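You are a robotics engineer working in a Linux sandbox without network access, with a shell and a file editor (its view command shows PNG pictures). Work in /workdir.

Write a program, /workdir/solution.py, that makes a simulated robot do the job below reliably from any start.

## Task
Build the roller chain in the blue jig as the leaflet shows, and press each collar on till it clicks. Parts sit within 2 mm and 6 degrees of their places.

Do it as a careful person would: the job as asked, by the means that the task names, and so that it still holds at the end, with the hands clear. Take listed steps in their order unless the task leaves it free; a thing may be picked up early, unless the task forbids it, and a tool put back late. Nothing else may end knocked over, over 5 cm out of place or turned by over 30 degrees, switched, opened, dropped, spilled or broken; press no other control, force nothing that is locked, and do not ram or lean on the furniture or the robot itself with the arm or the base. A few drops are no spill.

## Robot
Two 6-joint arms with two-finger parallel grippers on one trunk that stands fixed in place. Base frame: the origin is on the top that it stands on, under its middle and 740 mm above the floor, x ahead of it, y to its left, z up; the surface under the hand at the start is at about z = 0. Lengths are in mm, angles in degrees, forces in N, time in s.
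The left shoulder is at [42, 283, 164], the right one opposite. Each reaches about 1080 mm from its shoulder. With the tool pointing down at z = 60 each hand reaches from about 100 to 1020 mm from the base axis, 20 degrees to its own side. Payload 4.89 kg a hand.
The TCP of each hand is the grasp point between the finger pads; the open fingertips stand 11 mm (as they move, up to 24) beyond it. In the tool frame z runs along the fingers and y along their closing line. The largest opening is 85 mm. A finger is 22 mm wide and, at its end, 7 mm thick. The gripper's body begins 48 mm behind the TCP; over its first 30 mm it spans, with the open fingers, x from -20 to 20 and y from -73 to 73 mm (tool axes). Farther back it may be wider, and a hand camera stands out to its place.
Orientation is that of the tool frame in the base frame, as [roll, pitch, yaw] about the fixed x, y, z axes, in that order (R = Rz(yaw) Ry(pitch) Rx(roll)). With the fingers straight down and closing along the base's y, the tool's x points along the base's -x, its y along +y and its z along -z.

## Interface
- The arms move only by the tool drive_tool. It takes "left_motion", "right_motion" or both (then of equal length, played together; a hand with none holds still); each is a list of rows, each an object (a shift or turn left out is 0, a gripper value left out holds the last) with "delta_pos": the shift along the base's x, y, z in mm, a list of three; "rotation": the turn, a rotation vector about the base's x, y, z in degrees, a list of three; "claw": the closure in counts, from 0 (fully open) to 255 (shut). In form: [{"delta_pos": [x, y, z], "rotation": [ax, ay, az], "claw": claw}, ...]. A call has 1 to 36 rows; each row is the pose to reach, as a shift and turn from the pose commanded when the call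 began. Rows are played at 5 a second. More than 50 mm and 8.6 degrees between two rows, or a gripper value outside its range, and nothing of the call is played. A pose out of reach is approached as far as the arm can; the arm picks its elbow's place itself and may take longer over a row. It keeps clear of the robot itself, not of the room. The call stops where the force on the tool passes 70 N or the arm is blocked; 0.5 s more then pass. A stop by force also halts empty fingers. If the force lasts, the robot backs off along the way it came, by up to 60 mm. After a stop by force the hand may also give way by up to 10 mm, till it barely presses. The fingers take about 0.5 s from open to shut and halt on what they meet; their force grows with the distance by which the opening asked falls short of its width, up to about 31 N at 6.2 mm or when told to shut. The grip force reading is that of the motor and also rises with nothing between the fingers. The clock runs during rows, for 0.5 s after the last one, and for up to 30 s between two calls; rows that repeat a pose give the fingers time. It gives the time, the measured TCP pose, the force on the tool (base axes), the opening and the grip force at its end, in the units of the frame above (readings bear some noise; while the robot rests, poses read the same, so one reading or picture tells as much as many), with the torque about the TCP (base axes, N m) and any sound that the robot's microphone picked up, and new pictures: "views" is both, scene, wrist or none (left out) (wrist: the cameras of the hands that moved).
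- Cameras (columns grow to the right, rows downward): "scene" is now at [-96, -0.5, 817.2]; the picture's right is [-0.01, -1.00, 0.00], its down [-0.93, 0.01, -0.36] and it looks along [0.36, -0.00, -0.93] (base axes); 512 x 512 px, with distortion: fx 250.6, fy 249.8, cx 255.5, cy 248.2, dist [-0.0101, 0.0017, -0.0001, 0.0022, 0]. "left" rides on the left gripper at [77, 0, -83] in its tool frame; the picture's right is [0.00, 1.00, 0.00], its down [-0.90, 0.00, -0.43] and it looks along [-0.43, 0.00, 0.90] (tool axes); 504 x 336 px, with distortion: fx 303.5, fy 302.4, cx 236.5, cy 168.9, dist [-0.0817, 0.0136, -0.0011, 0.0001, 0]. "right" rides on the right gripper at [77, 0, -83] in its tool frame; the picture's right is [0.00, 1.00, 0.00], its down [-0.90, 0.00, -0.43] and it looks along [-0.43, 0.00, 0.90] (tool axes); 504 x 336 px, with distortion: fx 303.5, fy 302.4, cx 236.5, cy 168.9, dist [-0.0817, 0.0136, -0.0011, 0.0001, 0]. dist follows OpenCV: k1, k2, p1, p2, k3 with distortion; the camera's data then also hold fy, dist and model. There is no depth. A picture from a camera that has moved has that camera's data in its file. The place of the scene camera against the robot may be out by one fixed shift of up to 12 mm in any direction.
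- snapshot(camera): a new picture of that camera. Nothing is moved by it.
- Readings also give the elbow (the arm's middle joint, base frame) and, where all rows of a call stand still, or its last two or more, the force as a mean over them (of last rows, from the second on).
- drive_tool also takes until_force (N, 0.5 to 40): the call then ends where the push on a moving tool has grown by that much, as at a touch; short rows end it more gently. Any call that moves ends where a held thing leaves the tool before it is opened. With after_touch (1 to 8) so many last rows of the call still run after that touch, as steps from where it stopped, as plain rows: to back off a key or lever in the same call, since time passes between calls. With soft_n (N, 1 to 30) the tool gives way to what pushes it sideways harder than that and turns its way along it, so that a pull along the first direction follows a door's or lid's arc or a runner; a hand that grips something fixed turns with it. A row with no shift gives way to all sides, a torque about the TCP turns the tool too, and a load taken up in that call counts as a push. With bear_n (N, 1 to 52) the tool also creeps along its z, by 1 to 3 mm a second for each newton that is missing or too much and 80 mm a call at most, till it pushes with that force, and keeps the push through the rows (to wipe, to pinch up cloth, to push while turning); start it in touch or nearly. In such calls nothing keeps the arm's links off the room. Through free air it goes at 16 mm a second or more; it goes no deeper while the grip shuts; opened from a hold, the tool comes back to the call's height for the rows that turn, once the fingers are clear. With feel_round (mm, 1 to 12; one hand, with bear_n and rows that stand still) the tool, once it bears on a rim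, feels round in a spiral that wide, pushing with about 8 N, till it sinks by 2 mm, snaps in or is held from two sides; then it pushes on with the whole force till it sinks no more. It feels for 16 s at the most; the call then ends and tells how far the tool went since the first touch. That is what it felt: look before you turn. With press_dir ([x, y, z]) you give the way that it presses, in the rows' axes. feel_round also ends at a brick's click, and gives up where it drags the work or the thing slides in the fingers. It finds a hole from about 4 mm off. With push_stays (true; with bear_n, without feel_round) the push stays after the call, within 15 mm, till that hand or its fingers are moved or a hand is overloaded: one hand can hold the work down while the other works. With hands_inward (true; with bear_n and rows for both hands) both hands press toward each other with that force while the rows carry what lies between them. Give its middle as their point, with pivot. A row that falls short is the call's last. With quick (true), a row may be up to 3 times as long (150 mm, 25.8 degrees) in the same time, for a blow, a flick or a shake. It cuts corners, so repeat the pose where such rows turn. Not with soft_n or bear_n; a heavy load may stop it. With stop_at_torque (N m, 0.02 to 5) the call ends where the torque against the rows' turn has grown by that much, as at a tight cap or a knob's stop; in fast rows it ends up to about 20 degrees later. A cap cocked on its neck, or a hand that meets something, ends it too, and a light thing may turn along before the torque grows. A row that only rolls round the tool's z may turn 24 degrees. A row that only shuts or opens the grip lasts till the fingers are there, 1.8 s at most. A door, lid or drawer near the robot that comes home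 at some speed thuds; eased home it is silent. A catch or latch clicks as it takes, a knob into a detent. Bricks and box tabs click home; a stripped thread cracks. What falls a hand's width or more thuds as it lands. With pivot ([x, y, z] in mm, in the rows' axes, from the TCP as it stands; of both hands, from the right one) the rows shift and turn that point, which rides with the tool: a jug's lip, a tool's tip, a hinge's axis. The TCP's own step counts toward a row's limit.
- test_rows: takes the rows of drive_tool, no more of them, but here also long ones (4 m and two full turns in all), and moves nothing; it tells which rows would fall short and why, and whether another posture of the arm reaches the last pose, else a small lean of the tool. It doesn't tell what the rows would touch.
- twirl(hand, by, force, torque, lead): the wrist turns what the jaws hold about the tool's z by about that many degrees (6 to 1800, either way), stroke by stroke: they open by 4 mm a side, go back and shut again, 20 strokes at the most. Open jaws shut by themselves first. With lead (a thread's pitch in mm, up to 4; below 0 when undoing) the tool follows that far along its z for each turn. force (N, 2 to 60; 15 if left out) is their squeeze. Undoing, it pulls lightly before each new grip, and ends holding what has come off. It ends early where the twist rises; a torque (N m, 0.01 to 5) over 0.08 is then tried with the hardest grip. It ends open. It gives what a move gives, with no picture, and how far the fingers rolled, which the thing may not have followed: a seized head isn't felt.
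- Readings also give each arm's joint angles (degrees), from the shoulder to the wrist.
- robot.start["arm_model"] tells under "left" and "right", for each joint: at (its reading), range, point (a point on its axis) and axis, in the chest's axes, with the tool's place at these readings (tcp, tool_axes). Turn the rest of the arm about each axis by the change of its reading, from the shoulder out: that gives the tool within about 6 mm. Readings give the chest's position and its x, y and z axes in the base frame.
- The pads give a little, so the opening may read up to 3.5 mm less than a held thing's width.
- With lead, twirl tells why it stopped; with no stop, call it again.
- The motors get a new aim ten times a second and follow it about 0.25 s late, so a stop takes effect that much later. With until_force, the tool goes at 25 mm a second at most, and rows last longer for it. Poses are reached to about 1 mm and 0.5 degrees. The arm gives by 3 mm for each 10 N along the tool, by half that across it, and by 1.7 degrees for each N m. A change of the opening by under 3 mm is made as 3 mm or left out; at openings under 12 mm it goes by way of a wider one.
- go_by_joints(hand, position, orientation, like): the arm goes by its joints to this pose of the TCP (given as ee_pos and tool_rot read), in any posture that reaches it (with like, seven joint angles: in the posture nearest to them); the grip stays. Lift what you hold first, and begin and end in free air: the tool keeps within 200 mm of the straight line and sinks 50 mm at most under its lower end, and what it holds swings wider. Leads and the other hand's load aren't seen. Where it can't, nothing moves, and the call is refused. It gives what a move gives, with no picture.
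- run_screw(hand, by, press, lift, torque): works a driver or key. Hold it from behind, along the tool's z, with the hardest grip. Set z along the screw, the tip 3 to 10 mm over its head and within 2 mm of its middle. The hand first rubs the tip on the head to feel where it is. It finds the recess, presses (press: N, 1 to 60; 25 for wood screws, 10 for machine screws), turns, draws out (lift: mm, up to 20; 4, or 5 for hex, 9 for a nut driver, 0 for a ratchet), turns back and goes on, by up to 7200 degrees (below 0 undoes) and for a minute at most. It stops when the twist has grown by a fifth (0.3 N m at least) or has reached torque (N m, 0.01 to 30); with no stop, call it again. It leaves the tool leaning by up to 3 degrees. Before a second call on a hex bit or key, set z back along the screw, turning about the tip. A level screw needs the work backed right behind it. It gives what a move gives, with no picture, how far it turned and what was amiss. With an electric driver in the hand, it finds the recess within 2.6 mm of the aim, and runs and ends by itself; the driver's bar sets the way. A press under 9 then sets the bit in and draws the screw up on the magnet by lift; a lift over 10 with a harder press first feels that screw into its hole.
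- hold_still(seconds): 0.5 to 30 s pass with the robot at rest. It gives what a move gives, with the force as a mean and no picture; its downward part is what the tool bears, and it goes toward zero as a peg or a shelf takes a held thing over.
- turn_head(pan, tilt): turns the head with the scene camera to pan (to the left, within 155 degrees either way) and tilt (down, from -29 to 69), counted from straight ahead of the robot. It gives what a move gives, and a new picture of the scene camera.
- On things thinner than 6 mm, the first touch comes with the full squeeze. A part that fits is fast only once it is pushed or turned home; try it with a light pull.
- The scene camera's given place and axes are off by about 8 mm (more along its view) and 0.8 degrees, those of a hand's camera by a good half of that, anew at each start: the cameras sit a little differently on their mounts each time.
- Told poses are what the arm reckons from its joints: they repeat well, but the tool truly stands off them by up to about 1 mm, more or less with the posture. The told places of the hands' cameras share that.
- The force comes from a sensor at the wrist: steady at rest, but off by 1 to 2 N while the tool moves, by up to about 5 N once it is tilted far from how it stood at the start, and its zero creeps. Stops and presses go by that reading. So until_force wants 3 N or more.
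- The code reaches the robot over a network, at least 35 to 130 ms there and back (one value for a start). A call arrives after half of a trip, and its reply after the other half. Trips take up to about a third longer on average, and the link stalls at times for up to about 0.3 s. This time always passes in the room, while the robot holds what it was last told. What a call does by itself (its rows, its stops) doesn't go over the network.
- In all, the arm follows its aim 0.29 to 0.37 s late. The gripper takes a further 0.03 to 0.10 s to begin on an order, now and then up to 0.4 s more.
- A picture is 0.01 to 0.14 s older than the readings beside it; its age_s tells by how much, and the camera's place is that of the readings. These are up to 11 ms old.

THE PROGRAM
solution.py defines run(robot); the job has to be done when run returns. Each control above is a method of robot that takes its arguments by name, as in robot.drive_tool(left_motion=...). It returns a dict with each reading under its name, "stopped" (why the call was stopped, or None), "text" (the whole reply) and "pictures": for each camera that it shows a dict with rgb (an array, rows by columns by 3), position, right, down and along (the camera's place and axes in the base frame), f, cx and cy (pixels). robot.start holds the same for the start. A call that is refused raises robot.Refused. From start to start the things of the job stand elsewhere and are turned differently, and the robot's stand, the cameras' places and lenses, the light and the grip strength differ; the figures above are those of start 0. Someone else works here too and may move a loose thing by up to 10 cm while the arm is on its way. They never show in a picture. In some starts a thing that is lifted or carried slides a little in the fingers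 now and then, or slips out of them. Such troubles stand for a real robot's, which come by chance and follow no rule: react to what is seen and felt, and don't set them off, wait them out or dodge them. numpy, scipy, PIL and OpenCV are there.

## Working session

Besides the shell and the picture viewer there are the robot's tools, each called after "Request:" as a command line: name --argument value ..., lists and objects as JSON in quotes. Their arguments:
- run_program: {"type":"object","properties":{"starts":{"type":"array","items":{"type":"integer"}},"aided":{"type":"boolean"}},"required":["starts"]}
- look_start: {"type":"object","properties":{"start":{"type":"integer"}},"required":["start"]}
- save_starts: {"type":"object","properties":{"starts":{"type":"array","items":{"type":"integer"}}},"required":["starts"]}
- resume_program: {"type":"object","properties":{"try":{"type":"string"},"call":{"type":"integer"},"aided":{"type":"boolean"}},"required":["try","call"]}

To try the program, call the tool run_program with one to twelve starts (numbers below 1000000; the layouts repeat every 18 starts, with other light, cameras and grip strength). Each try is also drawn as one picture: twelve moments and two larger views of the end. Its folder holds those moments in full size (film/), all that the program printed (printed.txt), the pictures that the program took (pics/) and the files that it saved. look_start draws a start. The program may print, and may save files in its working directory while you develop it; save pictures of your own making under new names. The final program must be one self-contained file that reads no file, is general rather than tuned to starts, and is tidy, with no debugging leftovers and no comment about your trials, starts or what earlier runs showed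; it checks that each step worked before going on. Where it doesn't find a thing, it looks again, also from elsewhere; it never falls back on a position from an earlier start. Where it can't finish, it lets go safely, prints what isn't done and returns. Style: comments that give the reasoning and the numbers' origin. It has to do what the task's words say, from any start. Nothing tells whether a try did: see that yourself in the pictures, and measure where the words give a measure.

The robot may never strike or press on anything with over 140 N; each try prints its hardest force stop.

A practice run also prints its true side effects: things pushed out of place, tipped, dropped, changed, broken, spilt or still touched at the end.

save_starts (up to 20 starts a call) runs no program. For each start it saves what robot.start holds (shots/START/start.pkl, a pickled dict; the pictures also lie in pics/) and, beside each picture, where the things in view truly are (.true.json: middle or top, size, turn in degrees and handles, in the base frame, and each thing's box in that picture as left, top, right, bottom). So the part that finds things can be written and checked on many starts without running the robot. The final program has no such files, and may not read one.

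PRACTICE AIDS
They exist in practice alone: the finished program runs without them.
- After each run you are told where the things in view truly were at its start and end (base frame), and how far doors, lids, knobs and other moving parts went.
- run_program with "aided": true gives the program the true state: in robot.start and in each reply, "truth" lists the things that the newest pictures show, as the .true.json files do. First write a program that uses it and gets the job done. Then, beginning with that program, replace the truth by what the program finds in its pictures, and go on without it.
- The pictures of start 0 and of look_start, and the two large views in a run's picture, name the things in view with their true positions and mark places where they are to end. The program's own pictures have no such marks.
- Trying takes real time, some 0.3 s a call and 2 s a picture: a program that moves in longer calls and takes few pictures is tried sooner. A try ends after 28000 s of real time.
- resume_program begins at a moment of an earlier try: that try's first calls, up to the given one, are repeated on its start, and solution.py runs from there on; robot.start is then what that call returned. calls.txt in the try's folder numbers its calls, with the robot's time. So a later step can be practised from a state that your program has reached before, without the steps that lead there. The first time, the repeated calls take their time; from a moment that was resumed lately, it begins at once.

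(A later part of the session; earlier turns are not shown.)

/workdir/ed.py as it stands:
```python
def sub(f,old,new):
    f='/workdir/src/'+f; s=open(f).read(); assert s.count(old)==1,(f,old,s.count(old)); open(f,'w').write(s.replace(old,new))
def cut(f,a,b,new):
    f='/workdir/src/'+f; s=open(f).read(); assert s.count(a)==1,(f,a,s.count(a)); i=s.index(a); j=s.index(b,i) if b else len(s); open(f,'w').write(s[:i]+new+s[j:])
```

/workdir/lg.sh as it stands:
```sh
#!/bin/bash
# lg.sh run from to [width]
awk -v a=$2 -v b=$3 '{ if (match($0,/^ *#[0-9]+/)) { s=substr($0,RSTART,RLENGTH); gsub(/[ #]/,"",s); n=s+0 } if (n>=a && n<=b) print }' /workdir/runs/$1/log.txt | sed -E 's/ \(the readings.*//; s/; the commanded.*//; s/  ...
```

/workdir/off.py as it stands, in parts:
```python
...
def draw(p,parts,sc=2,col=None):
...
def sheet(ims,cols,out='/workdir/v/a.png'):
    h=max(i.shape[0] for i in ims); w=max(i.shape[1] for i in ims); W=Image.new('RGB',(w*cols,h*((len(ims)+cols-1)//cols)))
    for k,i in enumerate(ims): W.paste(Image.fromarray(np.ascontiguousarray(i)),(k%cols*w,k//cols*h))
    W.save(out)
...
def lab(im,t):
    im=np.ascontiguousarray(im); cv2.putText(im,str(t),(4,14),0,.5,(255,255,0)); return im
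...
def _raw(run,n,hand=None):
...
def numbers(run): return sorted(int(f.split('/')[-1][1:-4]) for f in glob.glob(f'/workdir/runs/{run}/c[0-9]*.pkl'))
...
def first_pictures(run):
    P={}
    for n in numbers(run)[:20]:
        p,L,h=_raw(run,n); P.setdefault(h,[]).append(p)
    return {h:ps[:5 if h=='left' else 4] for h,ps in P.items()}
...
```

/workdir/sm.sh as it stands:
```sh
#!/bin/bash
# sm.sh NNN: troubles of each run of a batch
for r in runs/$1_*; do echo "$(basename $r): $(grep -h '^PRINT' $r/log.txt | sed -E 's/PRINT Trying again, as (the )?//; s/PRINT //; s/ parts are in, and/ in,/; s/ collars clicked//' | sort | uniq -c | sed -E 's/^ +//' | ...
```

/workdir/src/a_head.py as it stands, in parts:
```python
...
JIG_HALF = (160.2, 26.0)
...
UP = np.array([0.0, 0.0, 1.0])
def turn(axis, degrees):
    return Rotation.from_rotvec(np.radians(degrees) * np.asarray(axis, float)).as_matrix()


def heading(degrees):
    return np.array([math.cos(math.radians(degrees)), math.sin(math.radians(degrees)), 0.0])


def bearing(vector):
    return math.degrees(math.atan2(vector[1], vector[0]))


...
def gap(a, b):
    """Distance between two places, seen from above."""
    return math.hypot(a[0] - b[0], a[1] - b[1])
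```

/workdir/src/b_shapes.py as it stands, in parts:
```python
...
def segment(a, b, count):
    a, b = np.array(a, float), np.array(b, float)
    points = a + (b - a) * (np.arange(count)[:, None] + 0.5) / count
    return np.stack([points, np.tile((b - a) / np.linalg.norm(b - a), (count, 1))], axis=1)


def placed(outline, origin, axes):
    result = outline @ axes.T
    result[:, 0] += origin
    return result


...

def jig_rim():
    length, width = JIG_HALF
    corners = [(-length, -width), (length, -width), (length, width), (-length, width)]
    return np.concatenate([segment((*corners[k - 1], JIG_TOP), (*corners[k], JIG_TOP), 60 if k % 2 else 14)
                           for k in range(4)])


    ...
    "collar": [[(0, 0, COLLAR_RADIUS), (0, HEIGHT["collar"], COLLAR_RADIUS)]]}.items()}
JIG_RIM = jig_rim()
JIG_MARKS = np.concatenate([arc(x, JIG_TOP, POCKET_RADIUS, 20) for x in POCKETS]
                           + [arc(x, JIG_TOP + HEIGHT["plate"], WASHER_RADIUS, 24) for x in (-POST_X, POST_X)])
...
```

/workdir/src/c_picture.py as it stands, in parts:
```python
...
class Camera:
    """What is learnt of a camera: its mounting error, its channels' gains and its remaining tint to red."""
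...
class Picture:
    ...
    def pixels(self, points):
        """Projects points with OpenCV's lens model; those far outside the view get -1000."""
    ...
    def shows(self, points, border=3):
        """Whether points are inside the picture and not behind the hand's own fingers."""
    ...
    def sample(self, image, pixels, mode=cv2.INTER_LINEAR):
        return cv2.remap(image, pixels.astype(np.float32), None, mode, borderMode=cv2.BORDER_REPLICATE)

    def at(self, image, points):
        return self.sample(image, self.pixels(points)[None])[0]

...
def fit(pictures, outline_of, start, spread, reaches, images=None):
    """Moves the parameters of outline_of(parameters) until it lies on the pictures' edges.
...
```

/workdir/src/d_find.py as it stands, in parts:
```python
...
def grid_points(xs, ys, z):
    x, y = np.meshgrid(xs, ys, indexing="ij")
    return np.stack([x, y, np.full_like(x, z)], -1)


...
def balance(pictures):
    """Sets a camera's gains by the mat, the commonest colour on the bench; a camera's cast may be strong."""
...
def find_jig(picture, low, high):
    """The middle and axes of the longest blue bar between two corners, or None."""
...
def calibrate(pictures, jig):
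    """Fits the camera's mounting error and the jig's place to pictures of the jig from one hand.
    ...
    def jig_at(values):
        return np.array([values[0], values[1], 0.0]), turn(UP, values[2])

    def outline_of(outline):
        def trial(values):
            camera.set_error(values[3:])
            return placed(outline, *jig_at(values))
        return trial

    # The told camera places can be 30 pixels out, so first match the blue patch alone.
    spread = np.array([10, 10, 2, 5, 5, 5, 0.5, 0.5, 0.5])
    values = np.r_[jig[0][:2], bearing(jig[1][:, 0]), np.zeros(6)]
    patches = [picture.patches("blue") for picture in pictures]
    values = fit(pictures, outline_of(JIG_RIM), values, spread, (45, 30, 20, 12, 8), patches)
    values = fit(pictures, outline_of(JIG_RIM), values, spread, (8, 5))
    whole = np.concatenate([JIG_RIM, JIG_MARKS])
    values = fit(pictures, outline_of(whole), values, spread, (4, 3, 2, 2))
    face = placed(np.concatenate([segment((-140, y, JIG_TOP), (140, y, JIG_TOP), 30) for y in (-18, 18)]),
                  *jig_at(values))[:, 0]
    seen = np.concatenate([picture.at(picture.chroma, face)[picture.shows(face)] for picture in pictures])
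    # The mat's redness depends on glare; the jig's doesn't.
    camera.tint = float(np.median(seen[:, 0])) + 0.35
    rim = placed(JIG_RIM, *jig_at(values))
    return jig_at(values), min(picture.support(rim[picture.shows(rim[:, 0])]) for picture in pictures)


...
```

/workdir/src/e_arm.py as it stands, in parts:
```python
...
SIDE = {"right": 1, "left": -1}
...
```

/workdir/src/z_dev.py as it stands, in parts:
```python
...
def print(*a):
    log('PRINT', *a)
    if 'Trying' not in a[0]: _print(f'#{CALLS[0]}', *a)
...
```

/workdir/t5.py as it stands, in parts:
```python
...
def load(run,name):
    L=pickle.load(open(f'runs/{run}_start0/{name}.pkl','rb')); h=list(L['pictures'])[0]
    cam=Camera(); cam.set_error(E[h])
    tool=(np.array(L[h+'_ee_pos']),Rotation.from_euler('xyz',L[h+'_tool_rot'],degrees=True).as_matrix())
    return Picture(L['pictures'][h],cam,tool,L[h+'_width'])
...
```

Request:
run_program --starts '[84,85,86,87,88,89,101,119,93,94,100,103]' --aided true

```text
start 84: the program ran to its end; ended at 584 s after 224 calls; force stops 0; side effects: none; picture: runs/031_start84/film.png
truly, at the start (base frame, mm): chain pin middle [322.0, -120.0, 22.0], turned -129.0 degrees; chain pin middle [415.0, 125.0, 22.0], turned -79.0 degrees; outer plate middle [207.0, -303.0, 18.0], turned -100.0 degrees; outer plate middle [251.0, -310.0, 18.0], turned -100.0 degrees; outer plate middle [294.0, -317.0, 18.0], turned -100.0 degrees; roller link middle [162.0, -25.0, 10.0], turned 16.0 degrees; roller link middle [392.0, -188.0, 10.0], turned 98.0 degrees; roller link middle [198.0, 62.0, 10.0], turned -173.0 degrees; collar middle [377.0, -92.0, 5.0], turned -106.0 degrees; leaflet middle [575.0, -91.0, 133.0], turned -85.0 degrees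; plate rest middle [229.0, -306.0, 8.0], turned -100.0 degrees; white pin board middle [315.0, 155.0, 9.0], turned -90.0 degrees
truly, at the end (base frame, mm): chain pin middle [265.0, -115.0, 32.0], turned -129.0 degrees; outer plate middle [265.0, -40.0, 40.0], turned -90.0 degrees; chain pin middle [265.0, -65.0, 32.0], turned -79.0 degrees; outer plate middle [265.0, -140.0, 40.0], turned -90.0 degrees; chain pin middle [265.0, -15.0, 32.0], turned 54.0 degrees; outer plate middle [265.0, -40.0, 16.0], turned -90.0 degrees; chain pin middle [265.0, -165.0, 32.0], turned 22.0 degrees; outer plate middle [265.0, -140.0, 16.0], turned -90.0 degrees; roller link middle [265.0, 10.0, 28.0], turned 90.0 degrees; roller link middle [265.0, -90.0, 28.0], turned 90.0 degrees; roller link middle [265.0, -190.0, 28.0], turned -90.0 degrees; collar middle [265.0, -15.0, 47.0], turned 178.0 degrees; collar middle [265.0, -165.0, 47.0], turned 67.0 degrees; collar middle [265.0, -115.0, 47.0], turned -89.0 degrees; collar middle [265.0, -65.0, 47.0], turned -106.0 degrees
#224 15 of 15 parts are in, and 4 of 4 collars clicked.
time 584.3 calls 224

start 85: the program ran to its end; ended at 759 s after 252 calls; force stops 0; side effects: none; picture: runs/031_start85/film.png
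truly, at the start (base frame, mm): outer plate middle [209.0, -299.0, 18.0], turned -76.0 degrees; outer plate middle [251.0, -288.0, 18.0], turned -76.0 degrees; chain pin middle [402.0, 198.0, 22.0], turned -9.0 degrees; outer plate middle [294.0, -277.0, 18.0], turned -76.0 degrees; outer plate middle [336.0, -266.0, 18.0], turned -76.0 degrees; roller link middle [138.0, -29.0, 10.0], turned 177.0 degrees; roller link middle [339.0, -60.0, 10.0], turned -30.0 degrees; roller link middle [109.0, -119.0, 10.0], turned 166.0 degrees; leaflet middle [512.0, -124.0, 133.0], turned -88.0 degrees; leaflet middle [579.0, 520.0, 133.0], turned -90.0 degrees; sanding pad middle [325.0, 385.0, 13.0]; white pin board middle [263.0, 192.0, 9.0], turned -88.0 degrees; case lid middle [325.0, 505.0, 17.0], turned -90.0 degrees; dish middle [218.0, 390.0, 8.0], turned -90.0 degrees
truly, at the end (base frame, mm): chain pin middle [215.0, 35.0, 32.0], turned -15.0 degrees; outer plate middle [215.0, -90.0, 40.0], turned -90.0 degrees; chain pin middle [215.0, -15.0, 32.0], turned 97.0 degrees; outer plate middle [215.0, 10.0, 40.0], turned -90.0 degrees; chain pin middle [215.0, -115.0, 32.0], turned -10.0 degrees; outer plate middle [215.0, -90.0, 16.0], turned -90.0 degrees; chain pin middle [215.0, -65.0, 32.0], turned -54.0 degrees; outer plate middle [215.0, 10.0, 16.0], turned -90.0 degrees; roller link middle [215.0, 60.0, 28.0], turned -90.0 degrees; roller link middle [215.0, -40.0, 28.0], turned -90.0 degrees; roller link middle [215.0, -140.0, 28.0], turned 90.0 degrees; collar middle [215.0, 35.0, 47.0], turned 29.0 degrees; collar middle [215.0, -65.0, 47.0], turned -9.0 degrees; collar middle [215.0, -115.0, 47.0], turned 108.0 degrees; collar middle [215.0, -15.0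, 47.0], turned -19.0 degrees
#252 15 of 15 parts are in, and 4 of 4 collars clicked.
time 758.8 calls 252

start 86: the program ran to its end; ended at 622 s after 226 calls; force stops 0; side effects: none; picture: runs/031_start86/film.png
truly, at the start (base frame, mm): outer plate middle [189.0, -304.0, 18.0], turned -100.0 degrees; outer plate middle [232.0, -312.0, 18.0], turned -100.0 degrees; outer plate middle [275.0, -320.0, 18.0], turned -100.0 degrees; roller link middle [364.0, -193.0, 10.0], turned -118.0 degrees; roller link middle [362.0, -75.0, 10.0], turned 157.0 degrees; roller link middle [515.0, -308.0, 10.0], turned -178.0 degrees; collar middle [392.0, -24.0, 5.0], turned -162.0 degrees; leaflet middle [571.0, 18.0, 133.0], turned -81.0 degrees; leaflet middle [629.0, 520.0, 133.0], turned -90.0 degrees; sanding pad middle [375.0, 385.0, 13.0]; plate rest middle [211.0, -308.0, 8.0], turned -100.0 degrees; white pin board middle [315.0, 205.0, 9.0], turned -90.0 degrees
truly, at the end (base frame, mm): chain pin middle [265.0, -65.0, 32.0], turned 133.0 degrees; outer plate middle [266.0, 10.0, 40.0], turned -90.0 degrees; chain pin middle [265.0, -15.0, 32.0], turned 116.0 degrees; outer plate middle [265.0, -90.0, 40.0], turned -90.0 degrees; chain pin middle [266.0, 35.0, 32.0], turned -73.0 degrees; outer plate middle [265.0, -90.0, 16.0], turned -90.0 degrees; outer plate middle [265.0, 10.0, 16.0], turned -90.0 degrees; roller link middle [265.0, 60.0, 28.0], turned -89.0 degrees; roller link middle [265.0, -140.0, 28.0], turned 89.0 degrees; roller link middle [265.0, -41.0, 28.0], turned -90.0 degrees; collar middle [265.0, -65.0, 47.0], turned -14.0 degrees; collar middle [265.0, -15.0, 47.0], turned -162.0 degrees; collar middle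 [265.0, -115.0, 47.0], turned 175.0 degrees; collar middle [266.0, 35.0, 47.0], turned -46.0 degrees
#226 15 of 15 parts are in, and 4 of 4 collars clicked.
time 621.6 calls 226

start 87: the program ran to its end; ended at 574 s after 218 calls; force stops 0; side effects: none; picture: runs/031_start87/film.png
truly, at the start (base frame, mm): outer plate middle [255.0, -378.0, 18.0], turned -124.0 degrees; outer plate middle [292.0, -402.0, 18.0], turned -124.0 degrees; outer plate middle [328.0, -427.0, 18.0], turned -124.0 degrees; roller link middle [341.0, -189.0, 10.0], turned 92.0 degrees; roller link middle [405.0, -145.0, 10.0], turned -111.0 degrees; roller link middle [151.0, -203.0, 10.0], turned -2.0 degrees; collar middle [407.0, -67.0, 5.0], turned -132.0 degrees; leaflet middle [564.0, -8.0, 133.0], turned -92.0 degrees; plate rest middle [274.0, -390.0, 8.0], turned -124.0 degrees; white pin board middle [315.0, 155.0, 9.0], turned -90.0 degrees
truly, at the end (base frame, mm): chain pin middle [265.0, -165.0, 32.0], turned 24.0 degrees; outer plate middle [266.0, -40.0, 40.0], turned -90.0 degrees; chain pin middle [265.0, -65.0, 32.0], turned -61.0 degrees; outer plate middle [265.0, -40.0, 16.0], turned -90.0 degrees; chain pin middle [265.0, -115.0, 32.0], turned -41.0 degrees; outer plate middle [265.0, -140.0, 40.0], turned -90.0 degrees; chain pin middle [265.0, -15.0, 32.0], turned -53.0 degrees; outer plate middle [265.0, -140.0, 16.0], turned -90.0 degrees; roller link middle [265.0, -90.0, 28.0], turned 90.0 degrees; roller link middle [266.0, 10.0, 28.0], turned -90.0 degrees; roller link middle [265.0, -190.0, 28.0], turned -90.0 degrees; collar middle [265.0, -65.0, 47.0], turned -133.0 degrees; collar middle [265.0, -115.0,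 47.0], turned -129.0 degrees; collar middle [265.0, -15.0, 47.0], turned 96.0 degrees; collar middle [265.0, -165.0, 47.0], turned -100.0 degrees
#218 15 of 15 parts are in, and 4 of 4 collars clicked.
time 573.7 calls 218

start 88: the program ran to its end; ended at 562 s after 216 calls; force stops 0; side effects: none; picture: runs/031_start88/film.png
truly, at the start (base frame, mm): chain pin middle [380.0, 60.0, 22.0], turned 6.0 degrees; outer plate middle [258.0, -365.0, 18.0], turned -61.0 degrees; chain pin middle [154.0, 65.0, 22.0], turned -7.0 degrees; outer plate middle [297.0, -344.0, 18.0], turned -61.0 degrees; chain pin middle [338.0, 87.0, 22.0], turned 96.0 degrees; outer plate middle [335.0, -322.0, 18.0], turned -61.0 degrees; chain pin middle [100.0, 72.0, 22.0], turned -20.0 degrees; outer plate middle [373.0, -301.0, 18.0], turned -61.0 degrees; roller link middle [158.0, -200.0, 10.0], turned 40.0 degrees; roller link middle [177.0, -105.0, 10.0], turned -63.0 degrees; roller link middle [474.0, -333.0, 10.0], turned -125.0 degrees; collar middle [436.0, 270.0, 5.0], turned -89.0 degrees; collar middle [206.0, 34.0, 5.0], turned 67.0 degrees; collar middle [72.0, 178.0, 5.0], turned 26.0 degrees; leaflet middle [559.0, -13.0, 133.0], turned -90.0 degrees; plate rest middle [316.0, -333.0, 8.0], turned -61.0 degrees
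truly, at the end (base frame, mm): outer plate middle [265.0, -90.0, 40.0], turned -90.0 degrees; outer plate middle [265.0, 10.0, 40.0], turned -90.0 degrees; outer plate middle [265.0, 10.0, 16.0], turned -90.0 degrees; chain pin middle [265.0, 35.0, 32.0], turned -20.0 degrees; outer plate middle [265.0, -90.0, 16.0], turned -90.0 degrees; roller link middle [265.0, -40.0, 28.0], turned 90.0 degrees; roller link middle [265.0, 60.0, 28.0], turned -90.0 degrees; roller link middle [265.0, -140.0, 28.0], turned -90.0 degrees; collar middle [265.0, -15.0, 47.0], turned -89.0 degrees; collar middle [265.0, -115.0, 47.0], turned 68.0 degrees; collar middle [265.0, 35.0, 47.0], turned 65.0 degrees; collar middle [265.0, -65.0, 47.0], turned 36.0 degrees
#216 15 of 15 parts are in, and 4 of 4 collars clicked.
time 562.3 calls 216

start 89: the program ran to its end; ended at 643 s after 239 calls; force stops 0; side effects: none; picture: runs/031_start89/film.png
truly, at the start (base frame, mm): outer plate middle [218.0, -297.0, 18.0], turned -70.0 degrees; outer plate middle [259.0, -282.0, 18.0], turned -70.0 degrees; outer plate middle [300.0, -267.0, 18.0], turned -70.0 degrees; outer plate middle [341.0, -251.0, 18.0], turned -70.0 degrees; roller link middle [99.0, 172.0, 10.0], turned 58.0 degrees; roller link middle [358.0, -129.0, 10.0], turned -59.0 degrees; roller link middle [407.0, -406.0, 10.0], turned -18.0 degrees; leaflet middle [628.0, 520.0, 133.0], turned -90.0 degrees; leaflet middle [553.0, -63.0, 133.0], turned -94.0 degrees; sanding pad middle [375.0, 385.0, 13.0]; white pin board middle [315.0, 205.0, 9.0], turned -90.0 degrees; case lid middle [375.0, 505.0, 17.0], turned -90.0 degrees
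truly, at the end (base frame, mm): outer plate middle [265.0, 10.0, 40.0], turned -90.0 degrees; outer plate middle [265.0, -90.0, 40.0], turned -90.0 degrees; outer plate middle [265.0, 10.0, 16.0], turned -90.0 degrees; chain pin middle [265.0, 35.0, 32.0], turned 9.0 degrees; outer plate middle [265.0, -90.0, 16.0], turned -90.0 degrees; roller link middle [265.0, -40.0, 28.0], turned 90.0 degrees; roller link middle [265.0, -140.0, 28.0], turned -91.0 degrees; roller link middle [265.0, 60.0, 28.0], turned -89.0 degrees; collar middle [265.0, -115.0, 47.0], turned -136.0 degrees; collar middle [265.0, -15.0, 47.0], turned 111.0 degrees; collar middle [265.0, -65.0, 47.0], turned 12.0 degrees; collar middle [265.0, 35.0, 47.0], turned -105.0 degrees
#239 15 of 15 parts are in, and 4 of 4 collars clicked.
time 643.1 calls 239

start 101: the program ran to its end; ended at 877 s after 302 calls; force stops 0; side effects: none; picture: runs/031_start101/film.png
truly, at the start (base frame, mm): chain pin middle [317.0, -145.0, 22.0], turned -41.0 degrees; outer plate middle [244.0, -561.0, 18.0], turned -71.0 degrees; outer plate middle [286.0, -546.0, 18.0], turned -71.0 degrees; chain pin middle [154.0, -18.0, 22.0], turned 12.0 degrees; outer plate middle [327.0, -532.0, 18.0], turned -71.0 degrees; chain pin middle [498.0, 12.0, 22.0], turned 93.0 degrees; outer plate middle [369.0, -517.0, 18.0], turned -71.0 degrees; roller link middle [365.0, -224.0, 10.0], turned -161.0 degrees; roller link middle [44.0, -132.0, 10.0], turned -142.0 degrees; roller link middle [170.0, -356.0, 10.0], turned -90.0 degrees; collar middle [233.0, -353.0, 8.0], turned 88.0 degrees; plate rest middle [306.0, -539.0, 8.0], turned -71.0 degrees; white pin board middle [315.0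, 5.0, 9.0], turned -90.0 degrees; sanding pad middle [375.0, 185.0, 13.0]; leaflet middle [556.0, -291.0, 133.0], turned -86.0 degrees; dish middle [268.0, 190.0, 8.0], turned -90.0 degrees
truly, at the end (base frame, mm): chain pin middle [265.0, -265.0, 32.0], turned -42.0 degrees; outer plate middle [266.0, -190.0, 40.0], turned -90.0 degrees; chain pin middle [265.0, -165.0, 32.0], turned 105.0 degrees; outer plate middle [266.0, -290.0, 40.0], turned -90.0 degrees; outer plate middle [265.0, -190.0, 16.0], turned -90.0 degrees; chain pin middle [265.0, -215.0, 32.0], turned 93.0 degrees; outer plate middle [265.0, -290.0, 16.0], turned -90.0 degrees; roller link middle [265.0, -340.0, 28.0], turned -91.0 degrees; roller link middle [266.0, -240.0, 28.0], turned -90.0 degrees; roller link middle [265.0, -140.0, 28.0], turned -90.0 degrees; collar middle [265.0, -215.0, 47.0], turned 116.0 degrees; collar middle [265.0, -165.0, 47.0], turned 109.0 degrees; collar middle [266.0, -315.0, 47.0], turned 180.0 degrees
#302 15 of 15 parts are in, and 4 of 4 collars clicked.
time 877.1 calls 302

start 119: the program ran to its end; ended at 796 s after 289 calls; force stops 0; side effects: none; picture: runs/031_start119/film.png
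truly, at the start (base frame, mm): outer plate middle [244.0, -561.0, 18.0], turned -71.0 degrees; outer plate middle [286.0, -546.0, 18.0], turned -71.0 degrees; outer plate middle [327.0, -532.0, 18.0], turned -71.0 degrees; chain pin middle [498.0, 12.0, 22.0], turned 93.0 degrees; outer plate middle [369.0, -517.0, 18.0], turned -71.0 degrees; roller link middle [365.0, -224.0, 10.0], turned -161.0 degrees; roller link middle [44.0, -132.0, 10.0], turned -142.0 degrees; roller link middle [170.0, -356.0, 10.0], turned -90.0 degrees; collar middle [233.0, -353.0, 8.0], turned 88.0 degrees; leaflet middle [556.0, -291.0, 133.0], turned -86.0 degrees; white pin board middle [315.0, 5.0, 9.0], turned -90.0 degrees; plate rest middle [306.0, -539.0, 8.0], turned -71.0 degrees; sanding pad middle [375.0, 185.0, 13.0]
truly, at the end (base frame, mm): outer plate middle [266.0, -190.0, 40.0], turned -90.0 degrees; chain pin middle [265.0, -165.0, 32.0], turned 105.0 degrees; outer plate middle [266.0, -290.0, 40.0], turned -90.0 degrees; chain pin middle [266.0, -265.0, 32.0], turned 12.0 degrees; outer plate middle [265.0, -290.0, 16.0], turned -90.0 degrees; chain pin middle [266.0, -215.0, 32.0], turned 93.0 degrees; outer plate middle [265.0, -190.0, 16.0], turned -90.0 degrees; roller link middle [265.0, -340.0, 28.0], turned -91.0 degrees; roller link middle [266.0, -240.0, 28.0], turned -90.0 degrees; roller link middle [265.0, -140.0, 28.0], turned -89.0 degrees; collar middle [265.0, -315.0, 47.0], turned 170.0 degrees; collar middle [265.0, -165.0, 47.0], turned 109.0 degrees
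#289 15 of 15 parts are in, and 4 of 4 collars clicked.
time 795.6 calls 289

start 93: the program ran to its end; ended at 653 s after 243 calls; force stops 0; side effects: none; picture: runs/031_start93/film.png
truly, at the start (base frame, mm): chain pin middle [491.0, 52.0, 22.0], turned 0.0 degrees; outer plate middle [302.0, -380.0, 18.0], turned -90.0 degrees; outer plate middle [346.0, -380.0, 18.0], turned -90.0 degrees; roller link middle [383.0, -94.0, 10.0], turned -53.0 degrees; roller link middle [177.0, -251.0, 10.0], turned 45.0 degrees; roller link middle [363.0, -5.0, 10.0], turned -1.0 degrees; leaflet middle [564.0, -195.0, 133.0], turned -81.0 degrees; white pin board middle [315.0, 105.0, 9.0], turned -90.0 degrees; sanding pad middle [375.0, 285.0, 13.0]; plate rest middle [280.0, -380.0, 8.0], turned -90.0 degrees; leaflet middle [629.0, 420.0, 133.0], turned -90.0 degrees
truly, at the end (base frame, mm): chain pin middle [265.0, -65.0, 32.0], turned -15.0 degrees; outer plate middle [265.0, -91.0, 40.0], turned -90.0 degrees; chain pin middle [265.0, -215.0, 32.0], turned 86.0 degrees; outer plate middle [265.0, -191.0, 40.0], turned -90.0 degrees; chain pin middle [265.0, -165.0, 32.0], turned -88.0 degrees; outer plate middle [265.0, -90.0, 16.0], turned -90.0 degrees; chain pin middle [265.0, -115.0, 32.0], turned -124.0 degrees; outer plate middle [265.0, -190.0, 16.0], turned -90.0 degrees; roller link middle [265.0, -240.0, 28.0], turned -90.0 degrees; roller link middle [265.0, -141.0, 28.0], turned 90.0 degrees; roller link middle [265.0, -40.0, 28.0], turned -89.0 degrees; collar middle [265.0, -165.0, 47.0], turned 82.0 degrees; collar middle [265.0, -115.0, 47.0], turned -49.0 degrees; collar middle [265.0, -65.0, 47.0], turned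 -116.0 degrees; collar middle [265.0, -215.0, 47.0], turned 72.0 degrees
#243 15 of 15 parts are in, and 4 of 4 collars clicked.
time 652.9 calls 243

start 94: the program ran to its end; ended at 762 s after 276 calls; force stops 0; side effects: none; picture: runs/031_start94/film.png
truly, at the start (base frame, mm): outer plate middle [202.0, -290.0, 18.0], turned -92.0 degrees; chain pin middle [481.0, 217.0, 22.0], turned -33.0 degrees; outer plate middle [246.0, -291.0, 18.0], turned -92.0 degrees; outer plate middle [290.0, -292.0, 18.0], turned -92.0 degrees; roller link middle [97.0, -109.0, 10.0], turned 96.0 degrees; roller link middle [370.0, -39.0, 10.0], turned 175.0 degrees; roller link middle [467.0, -382.0, 10.0], turned -70.0 degrees; leaflet middle [572.0, -95.0, 133.0], turned -100.0 degrees; white pin board middle [315.0, 205.0, 9.0], turned -90.0 degrees; sanding pad middle [375.0, 385.0, 13.0]; leaflet middle [628.0, 520.0, 133.0], turned -90.0 degrees
truly, at the end (base frame, mm): chain pin middle [265.0, 35.0, 32.0], turned -54.0 degrees; outer plate middle [266.0, 10.0, 40.0], turned -90.0 degrees; outer plate middle [265.0, 10.0, 16.0], turned -90.0 degrees; outer plate middle [265.0, -90.0, 40.0], turned -90.0 degrees; outer plate middle [265.0, -90.0, 16.0], turned -90.0 degrees; roller link middle [265.0, 60.0, 28.0], turned 91.0 degrees; roller link middle [265.0, -140.0, 28.0], turned 90.0 degrees; roller link middle [265.0, -40.0, 28.0], turned -90.0 degrees; collar middle [265.0, -15.0, 47.0], turned -153.0 degrees; collar middle [265.0, -115.0, 47.0], turned -39.0 degrees; collar middle [265.0, -65.0, 47.0], turned -17.0 degrees; collar middle [265.0, 35.0, 47.0], turned 166.0 degrees
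#276 15 of 15 parts are in, and 4 of 4 collars clicked.
time 761.8 calls 276

start 100: the program ran to its end; ended at 632 s after 241 calls; force stops 0; side effects: none; picture: runs/031_start100/film.png
truly, at the start (base frame, mm): chain pin middle [372.0, -32.0, 22.0], turned -43.0 degrees; outer plate middle [225.0, -428.0, 18.0], turned -75.0 degrees; chain pin middle [324.0, -76.0, 22.0], turned -143.0 degrees; outer plate middle [268.0, -416.0, 18.0], turned -75.0 degrees; chain pin middle [170.0, 192.0, 22.0], turned -96.0 degrees; outer plate middle [310.0, -405.0, 18.0], turned -75.0 degrees; outer plate middle [353.0, -393.0, 18.0], turned -75.0 degrees; roller link middle [328.0, -162.0, 10.0], turned 78.0 degrees; roller link middle [79.0, -89.0, 10.0], turned -139.0 degrees; roller link middle [402.0, -226.0, 10.0], turned 121.0 degrees; collar middle [165.0, 94.0, 5.0], turned 11.0 degrees; collar middle [393.0, -94.0, 5.0], turned -178.0 degrees; collar middle [255.0, -159.0, 19.0], turned 96.0 degrees; collar middle [258.0, -239.0, 19.0], turned 70.0 degrees; plate rest middle [289.0, -410.0, 8.0], turned -75.0 degrees; leaflet middle [586.0, -139.0, 133.0], turned -88.0 degrees
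truly, at the end (base frame, mm): chain pin middle [265.0, -165.0, 32.0], turned -43.0 degrees; outer plate middle [266.0, -90.0, 40.0], turned -90.0 degrees; outer plate middle [265.0, -190.0, 40.0], turned -90.0 degrees; chain pin middle [265.0, -65.0, 32.0], turned -96.0 degrees; outer plate middle [265.0, -90.0, 16.0], turned -90.0 degrees; chain pin middle [265.0, -115.0, 32.0], turned 0.0 degrees; outer plate middle [265.0, -190.0, 16.0], turned -90.0 degrees; roller link middle [265.0, -240.0, 28.0], turned 90.0 degrees; roller link middle [265.0, -40.0, 28.0], turned -90.0 degrees; roller link middle [265.0, -140.0, 28.0], turned 90.0 degrees; collar middle [265.0, -65.0, 47.0], turned 11.0 degrees; collar middle [265.0, -115.0, 47.0], turned -178.0 degrees; collar middle [265.0, -215.0, 47.0], turned 98.0 degrees; collar middle [265.0, -165.0, 47.0], turned 71.0 degrees
#241 15 of 15 parts are in, and 4 of 4 collars clicked.
time 631.7 calls 241

start 103: the program ran to its end; ended at 53 s after 18 calls; force stops 0; side effects: none; picture: runs/031_start103/film.png
truly, at the start (base frame, mm): chain pin middle [252.0, 275.0, 22.0], turned -16.0 degrees; outer plate middle [209.0, -299.0, 18.0], turned -76.0 degrees; outer plate middle [251.0, -288.0, 18.0], turned -76.0 degrees; chain pin middle [402.0, 198.0, 22.0], turned -9.0 degrees; outer plate middle [294.0, -277.0, 18.0], turned -76.0 degrees; chain pin middle [46.0, 235.0, 22.0], turned -53.0 degrees; outer plate middle [336.0, -266.0, 18.0], turned -76.0 degrees; roller link middle [138.0, -29.0, 10.0], turned 177.0 degrees; roller link middle [339.0, -60.0, 10.0], turned -30.0 degrees; roller link middle [109.0, -119.0, 10.0], turned 166.0 degrees; leaflet middle [514.0, -123.0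, 133.0], turned -88.0 degrees; leaflet middle [579.0, 520.0, 133.0], turned -90.0 degrees; sanding pad middle [325.0, 385.0, 13.0]; case lid middle [325.0, 505.0, 17.0], turned -90.0 degrees; plate rest middle [272.0, -282.0, 8.0], turned -76.0 degrees; dish middle [218.0, 390.0, 8.0], turned -90.0 degrees
truly, at the end (base frame, mm): chain pin middle [252.0, 275.0, 22.0], turned -16.0 degrees; outer plate middle [209.0, -299.0, 18.0], turned -76.0 degrees; chain pin middle [125.0, 86.0, 22.0], turned 97.0 degrees; outer plate middle [251.0, -288.0, 18.0], turned -76.0 degrees; chain pin middle [402.0, 198.0, 22.0], turned -9.0 degrees; outer plate middle [294.0, -277.0, 18.0], turned -76.0 degrees; chain pin middle [46.0, 235.0, 22.0], turned -53.0 degrees; outer plate middle [336.0, -266.0, 18.0], turned -76.0 degrees; roller link middle [138.0, -29.0, 10.0], turned 177.0 degrees; roller link middle [339.0, -60.0, 10.0], turned -30.0 degrees; roller link middle [109.0, -119.0, 10.0], turned 166.0 degrees; collar middle [333.0, 222.0, 17.0], turned 19.0 degrees; collar middle [367.0, 90.0, 5.0], turned -8.0 degrees; collar middle [248.0, 125.0, 9.0], turned 154.0 degrees; collar middle [321.0, 6.0, 5.0], turned -20.0 degrees
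#16 Not done: the left hand's camera couldn't be calibrated on the jig.
#18 0 of 15 parts are in, and 0 of 4 collars clicked.
time 52.9 calls 18
```

```bash
cd /workdir; ./sm.sh 031; ./lg.sh 031_start103 0 20 200; cat > t40.py <<'E'
from off import *
run=sys.argv[1]; ims=[]
cal=pickle.load(open(f'runs/{run}/cal.pkl','rb'))
for n in numbers(run)[:12]:
    p,L,h=_raw(run,n) if False else __import__('off')._raw(run,n)
    if h!='scene': p.camera.__dict__.update(cal['cams'][h])
    im=draw(p,[placed(np.concatenate([JIG_RIM,JIG_MARKS]),*cal['jigs']['left'])],1)
    ims.append(lab(cv2.resize(im,None,fx=.78,fy=.78,interpolation=cv2.INTER_AREA)[:262],n))
sheet(ims,4)
E
python3 t40.py 031_start103
```

```text
031_start100: 1 15 of 15 in, 4 of 4.;1 plate isn't on its seat.; aside 3
031_start101: 1 15 of 15 in, 4 of 4.;1 fingers closed to 0 mm, not 24.;1 link isn't where it was.;1 part slipped out of the fingers.; aside 6
031_start103: 1 0 of 15 in, 0 of 4.;1 Not done: the left hand's camera couldn't be calibrated on the jig.; aside 0
031_start119: 1 15 of 15 in, 4 of 4.; aside 7
031_start84: 1 15 of 15 in, 4 of 4.; aside 2
031_start85: 1 15 of 15 in, 4 of 4.;1 collar had to be pushed free.;1 collar isn't where it was.; aside 2
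031_start86: 1 15 of 15 in, 4 of 4.; aside 2
031_start87: 1 15 of 15 in, 4 of 4.; aside 1
031_start88: 1 15 of 15 in, 4 of 4.; aside 1
031_start89: 1 15 of 15 in, 4 of 4.; aside 3
031_start93: 1 15 of 15 in, 4 of 4.;1 part slipped out of the fingers.; aside 3
031_start94: 1 15 of 15 in, 4 of 4.;1 collar isn't where it was.;1 fingers closed to 0 mm, not 17.;3 part slipped out of the fingers.;1 plate isn't on its seat.; aside 2
   #1 t4 r n14 [439.6, -286, 639.9] y0 w85.1
   #2 t6 l n11 [439.5, 285.9, 638.9] y0 w85.1
   #4 t10 r n14 [99, -19.3, 639.6] y65 w85.1
   #5 t14 l n16 [210.2, -37.2, 201.2] y0 w85.1   PIC
   #6 t16 l n6 [190.2, 92.9, 109.6] y0 w85.1   PIC
   #7 t19 l n8 [190, -167, 109.6] y0 w85.1   PIC
   #8 t22 l n14 [190.3, -76.9, 109.4] y-90 w85.1   PIC
   #9 t27 l n20 [189.9, -43.5, 109.8] y60 w85.1
   #10 t29 l n6 [190, -36.6, 109.4] y90 w85.1   PIC
#10 calibrate  -> (([205.5, -30.7, 0], [[0, -1, 0], [1, 0, 0], [0, 0, 1]]), 0.18)
   #11 t32 l n14 [210, -36.7, 229.9] y-0 w85.1   PIC
   #12 t34 l n6 [190, 93.2, 139.7] y-0 w85.1   PIC
   #13 t37 l n8 [190.1, -167.3, 139.4] y-0 w85.1   PIC
   #14 t40 l n14 [190.1, -76.9, 139.5] y-90 w85.1   PIC
   #15 t45 l n20 [189.9, -43.4, 139.4] y60 w85.1
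   #16 t47 l n6 [190.3, -36.5, 139.4] y90 w85.1   PIC
#16 calibrate  -> (([199.7, -25, 0], [[0, -1, 0], [1, 0, 0], [0, 0, 1]]), 0.16)
PRINT Not done: the left hand's camera couldn't be calibrated on the jig.
   #17 t49 l n3 [190.3, -36.6, 139.4] y90 w85.1
   #18 t53 l n17 [440.1, 286.5, 639.6] y0 w85.1
PRINT 0 of 15 parts are in, and 0 of 4 collars clicked.
```

View /workdir/v/a.png

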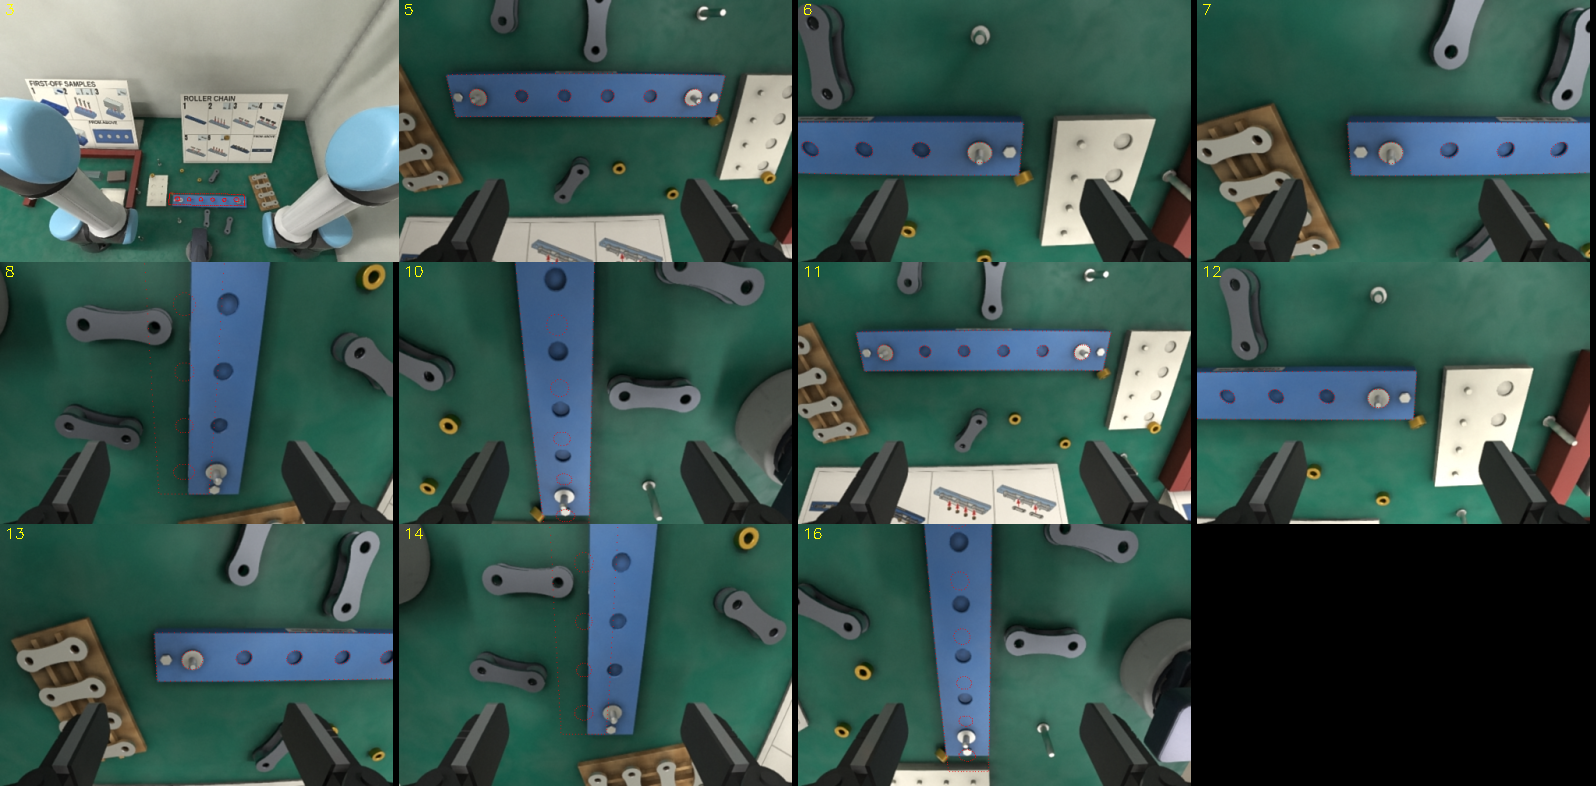

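```bash
cd /workdir; cat > e.py <<'E'
from ed import *
cut('d_find.py','    # The told camera places can be 30 pixels out','    values = fit(pictures, outline_of(JIG_RIM), values, spread, (8, 5))','''    # The scene camera may have put the jig 25 mm out, so first try which shift keeps its face within the blue patch.
    patches = [picture.patches("blue") for picture in pictures]
    shifts = grid_points(np.arange(-45, 46, 3.0), np.arange(-45, 46, 3.0), 0.0).reshape(-1, 3)
    faces = shifts[:, None] + placed(JIG_FACE, *jig)[:, 0]
    astray = sum(((100 - picture.sample(patch, picture.pixels(faces))) * picture.shows(faces)).sum(1)
                 for picture, patch in zip(pictures, patches))
    spread = np.array([10, 10, 2, 5, 5, 5, 0.5, 0.5, 0.5])
    values = np.r_[(jig[0] + shifts[astray.argmin()])[:2], bearing(jig[1][:, 0]), np.zeros(6)]
    # The hand camera's told place puts it up to 30 pixels out.
    values = fit(pictures, outline_of(JIG_RIM), values, spread, (30, 20, 12, 8), patches)
''')
cut('d_find.py','    face = placed(np.concatenate([segment((-140','    seen = np.concatenate([picture.at(picture.chroma','''    face = placed(JIG_FACE, *jig_at(values))[:, 0]
''')
sub('b_shapes.py','''JIG_RIM = jig_rim()
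''','''JIG_RIM = jig_rim(0.0)
JIG_FACE = jig_rim(3.0)
''')
sub('b_shapes.py','''def jig_rim():
    length, width = JIG_HALF
''','''def jig_rim(inset):
    length, width = np.subtract(JIG_HALF, inset)
''')
E
python3 e.py; cat > t41.py <<'E'
from off import *
import off
rng=np.random.default_rng(1); out=[]
runs=sorted(r.split('/')[-1] for r in glob.glob('runs/*') if int(r[5:8]) in (15,16,17,30,31))[int(sys.argv[1])::int(sys.argv[2])]
for run in runs:
    try: cal=pickle.load(open(f'runs/{run}/cal.pkl','rb'))
    except Exception: continue
    P=first_pictures(run); line=run
    sc=Picture(P['scene'][0].data,Camera()); balance([sc]); j0=find_jig(sc,(50,-600),(600,400))
    if not j0: print(run,'NO JIG'); continue
    ref=cal['jigs']['left'] if run!='031_start103' else (np.array([215.,-40,0]),turn(UP,90))
    line+=f' scene err {(j0[0]-ref[0])[:2].round()} {bearing(j0[1][:,0])-bearing(ref[1][:,0]):.1f}'
    for h in SIDE:
        if h not in P or h not in cal['jigs']: continue
        for k in range(2):
            cam=Camera(); ps=[Picture(p.data,cam,p.tool,p.opening) for p in P[h]]
            g=j0 if k==0 else (ref[0]+28*heading(rng.uniform(0,360)),turn(UP,90+rng.uniform(-3,3)))
            j,ag=calibrate(ps,g); r=cal['jigs'][h] if run!='031_start103' else ref
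            line+=f' | {h[0]} {gap(j[0],r[0]):.2f} a{ag:.2f} t{cam.tint:.2f}'+(' BAD' if ag<.7 or gap(j[0],r[0])>.5 else '')
    print(line,flush=True)
E
(python3 t41.py 0 2 > o1.txt 2>&1 &  python3 t41.py 1 2 > o2.txt 2>&1; wait); cat o1.txt o2.txt | cut -c1-170
```

```text
015_start36 scene err [ 4. -8.] 0.0 | r 42.54 a0.74 t0.00 BAD | r 42.47 a0.74 t0.00 BAD | l 0.00 a1.00 t0.01 | l 0.00 a1.00 t0.01
015_start40 scene err [-15. -10.] 0.9 | r 0.15 a0.99 t-0.00 | r 0.15 a0.99 t-0.00 | l 0.00 a0.99 t0.00 | l 0.00 a0.99 t0.00
015_start45 scene err [-3.  3.] 1.1 | r 40.64 a0.82 t0.02 BAD | r 40.66 a0.82 t0.02 BAD | l 0.00 a0.93 t0.01 | l 0.00 a0.93 t0.01
015_start48 scene err [-1. 17.] 0.3 | r 0.23 a0.97 t0.04 | r 0.23 a0.97 t0.04 | l 0.00 a0.96 t0.03 | l 0.00 a0.96 t0.03
015_start51 scene err [-7. 14.] 0.1 | r 0.07 a0.97 t-0.01 | r 0.08 a0.97 t-0.01 | l 0.00 a0.98 t0.02 | l 0.00 a0.98 t0.02
Traceback (most recent call last):
  File "/workdir/t41.py", line 11, in <module>
    ref=cal['jigs']['left'] if run!='031_start103' else (np.array([215.,-40,0]),turn(UP,90))
        ~~~~~~~~~~~^^^^^^^^
KeyError: 'left'
015_start39 scene err [-10.  -0.] 0.6 | r 0.24 a0.99 t-0.01 | r 0.25 a0.99 t-0.01 | l 0.00 a0.99 t0.02 | l 0.00 a0.99 t0.02
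015_start44 scene err [ 16. -16.] -0.7 | r 0.03 a0.98 t0.00 | r 0.06 a0.98 t0.00 | l 0.00 a0.95 t0.01 | l 0.00 a0.95 t0.01
015_start46 scene err [ 1. -1.] -0.0 | r 0.22 a0.97 t-0.00 | r 0.24 a0.98 t-0.00 | l 0.00 a0.98 t-0.00 | l 0.00 a0.98 t-0.00
015_start50 scene err [ 2. 17.] -1.2 | r 0.15 a0.97 t0.01 | r 0.15 a0.98 t0.01 | l 0.00 a0.98 t0.02 | l 0.01 a0.98 t0.02
015_start52 scene err [13.  6.] 0.0 | r 0.06 a1.00 t0.01 | r 0.06 a1.00 t0.01 | l 0.00 a0.99 t0.00 | l 0.00 a0.99 t0.00
017_start54 scene err [14. 15.] 0.7 | r 0.29 a1.00 t0.03 | r 0.28 a1.00 t0.03 | l 0.00 a1.00 t0.02 | l 0.00 a1.00 t0.02
017_start56 scene err [ 21. -15.] -0.1 | r 0.19 a0.96 t0.03 | r 0.19 a0.96 t0.03 | l 0.00 a0.97 t0.01 | l 0.00 a0.97 t0.01
017_start58 scene err [-11.  -6.] -0.0 | r 41.60 a0.76 t0.02 BAD | r 0.27 a0.95 t0.04 | l 0.00 a0.98 t0.02 | l 0.00 a0.98 t0.02
017_start60 scene err [ -6. -14.] 0.7 | r 0.21 a1.00 t-0.03 | r 0.21 a1.00 t-0.03 | l 0.00 a0.98 t0.00 | l 0.00 a0.98 t0.00
017_start64 scene err [-5. -7.] -0.0 | r 0.14 a0.97 t-0.01 | r 0.14 a0.97 t-0.01 | l 0.07 a0.97 t-0.01 | l 0.08 a0.97 t-0.01
017_start67 scene err [22.  4.] 0.7 | r 0.19 a0.96 t0.01 | r 41.69 a0.86 t0.00 BAD | l 0.00 a0.99 t0.02 | l 0.00 a0.99 t0.02
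030_start72 scene err [-18.   2.] 1.0 | r 41.46 a0.80 t0.03 BAD | r 41.57 a0.80 t0.03 BAD | l 0.00 a0.99 t0.02 | l 0.00 a0.99 t0.02
030_start74 scene err [-13. -12.] -0.0 | r 40.65 a0.78 t-0.00 BAD | r 0.34 a0.97 t0.01 | l 0.00 a0.98 t0.01 | l 0.01 a0.98 t0.01
030_start76 scene err [ -5. -18.] -0.4 | r 0.17 a1.00 t0.03 | r 0.17 a1.00 t0.03 | l 0.00 a0.99 t0.02 | l 0.00 a0.99 t0.02
030_start78 scene err [6. 6.] 0.0 | r 0.26 a0.94 t-0.00 | r 0.25 a0.94 t-0.00 | l 0.00 a0.91 t-0.01 | l 0.00 a0.91 t-0.01
030_start80 scene err [-10.   8.] -1.3 | r 0.08 a0.93 t0.01 | r 0.07 a0.93 t0.01 | l 0.01 a0.97 t-0.01 | l 0.00 a0.97 t-0.01
030_start82 scene err [27. -9.] -0.6 | r 0.34 a0.92 t-0.04 | r 0.34 a0.92 t-0.04 | l 0.02 a0.99 t-0.02 | l 0.02 a0.99 t-0.02
031_start100 scene err [-3. -5.] 0.2 | r 0.18 a0.98 t-0.02 | r 0.18 a0.97 t-0.02 | l 0.00 a0.94 t-0.02 | l 0.01 a0.94 t-0.02
031_start103 scene err [-25.   3.] 0.0 | l 0.27 a0.96 t0.03 | l 0.27 a0.96 t0.03
031_start84 scene err [-4. -3.] -0.1 | r 0.25 a0.98 t0.07 | r 0.24 a0.98 t0.07 | l 0.01 a0.99 t0.03 | l 0.00 a0.99 t0.03
031_start86 scene err [2. 4.] -0.1 | r 0.31 a0.99 t0.01 | r 40.70 a0.80 t-0.01 BAD | l 0.00 a0.99 t-0.00 | l 0.00 a0.99 t-0.00
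031_start88 scene err [-20.  -2.] 0.0 | r 0.09 a0.97 t0.04 | r 41.27 a0.71 t0.03 BAD | l 0.00 a0.99 t0.05 | l 0.01 a0.99 t0.05
031_start93 scene err [15.  9.] -0.9 | r 0.12 a1.00 t0.02 | r 0.13 a1.00 t0.02 | l 0.00 a0.97 t0.02 | l 0.01 a0.97 t0.02
```

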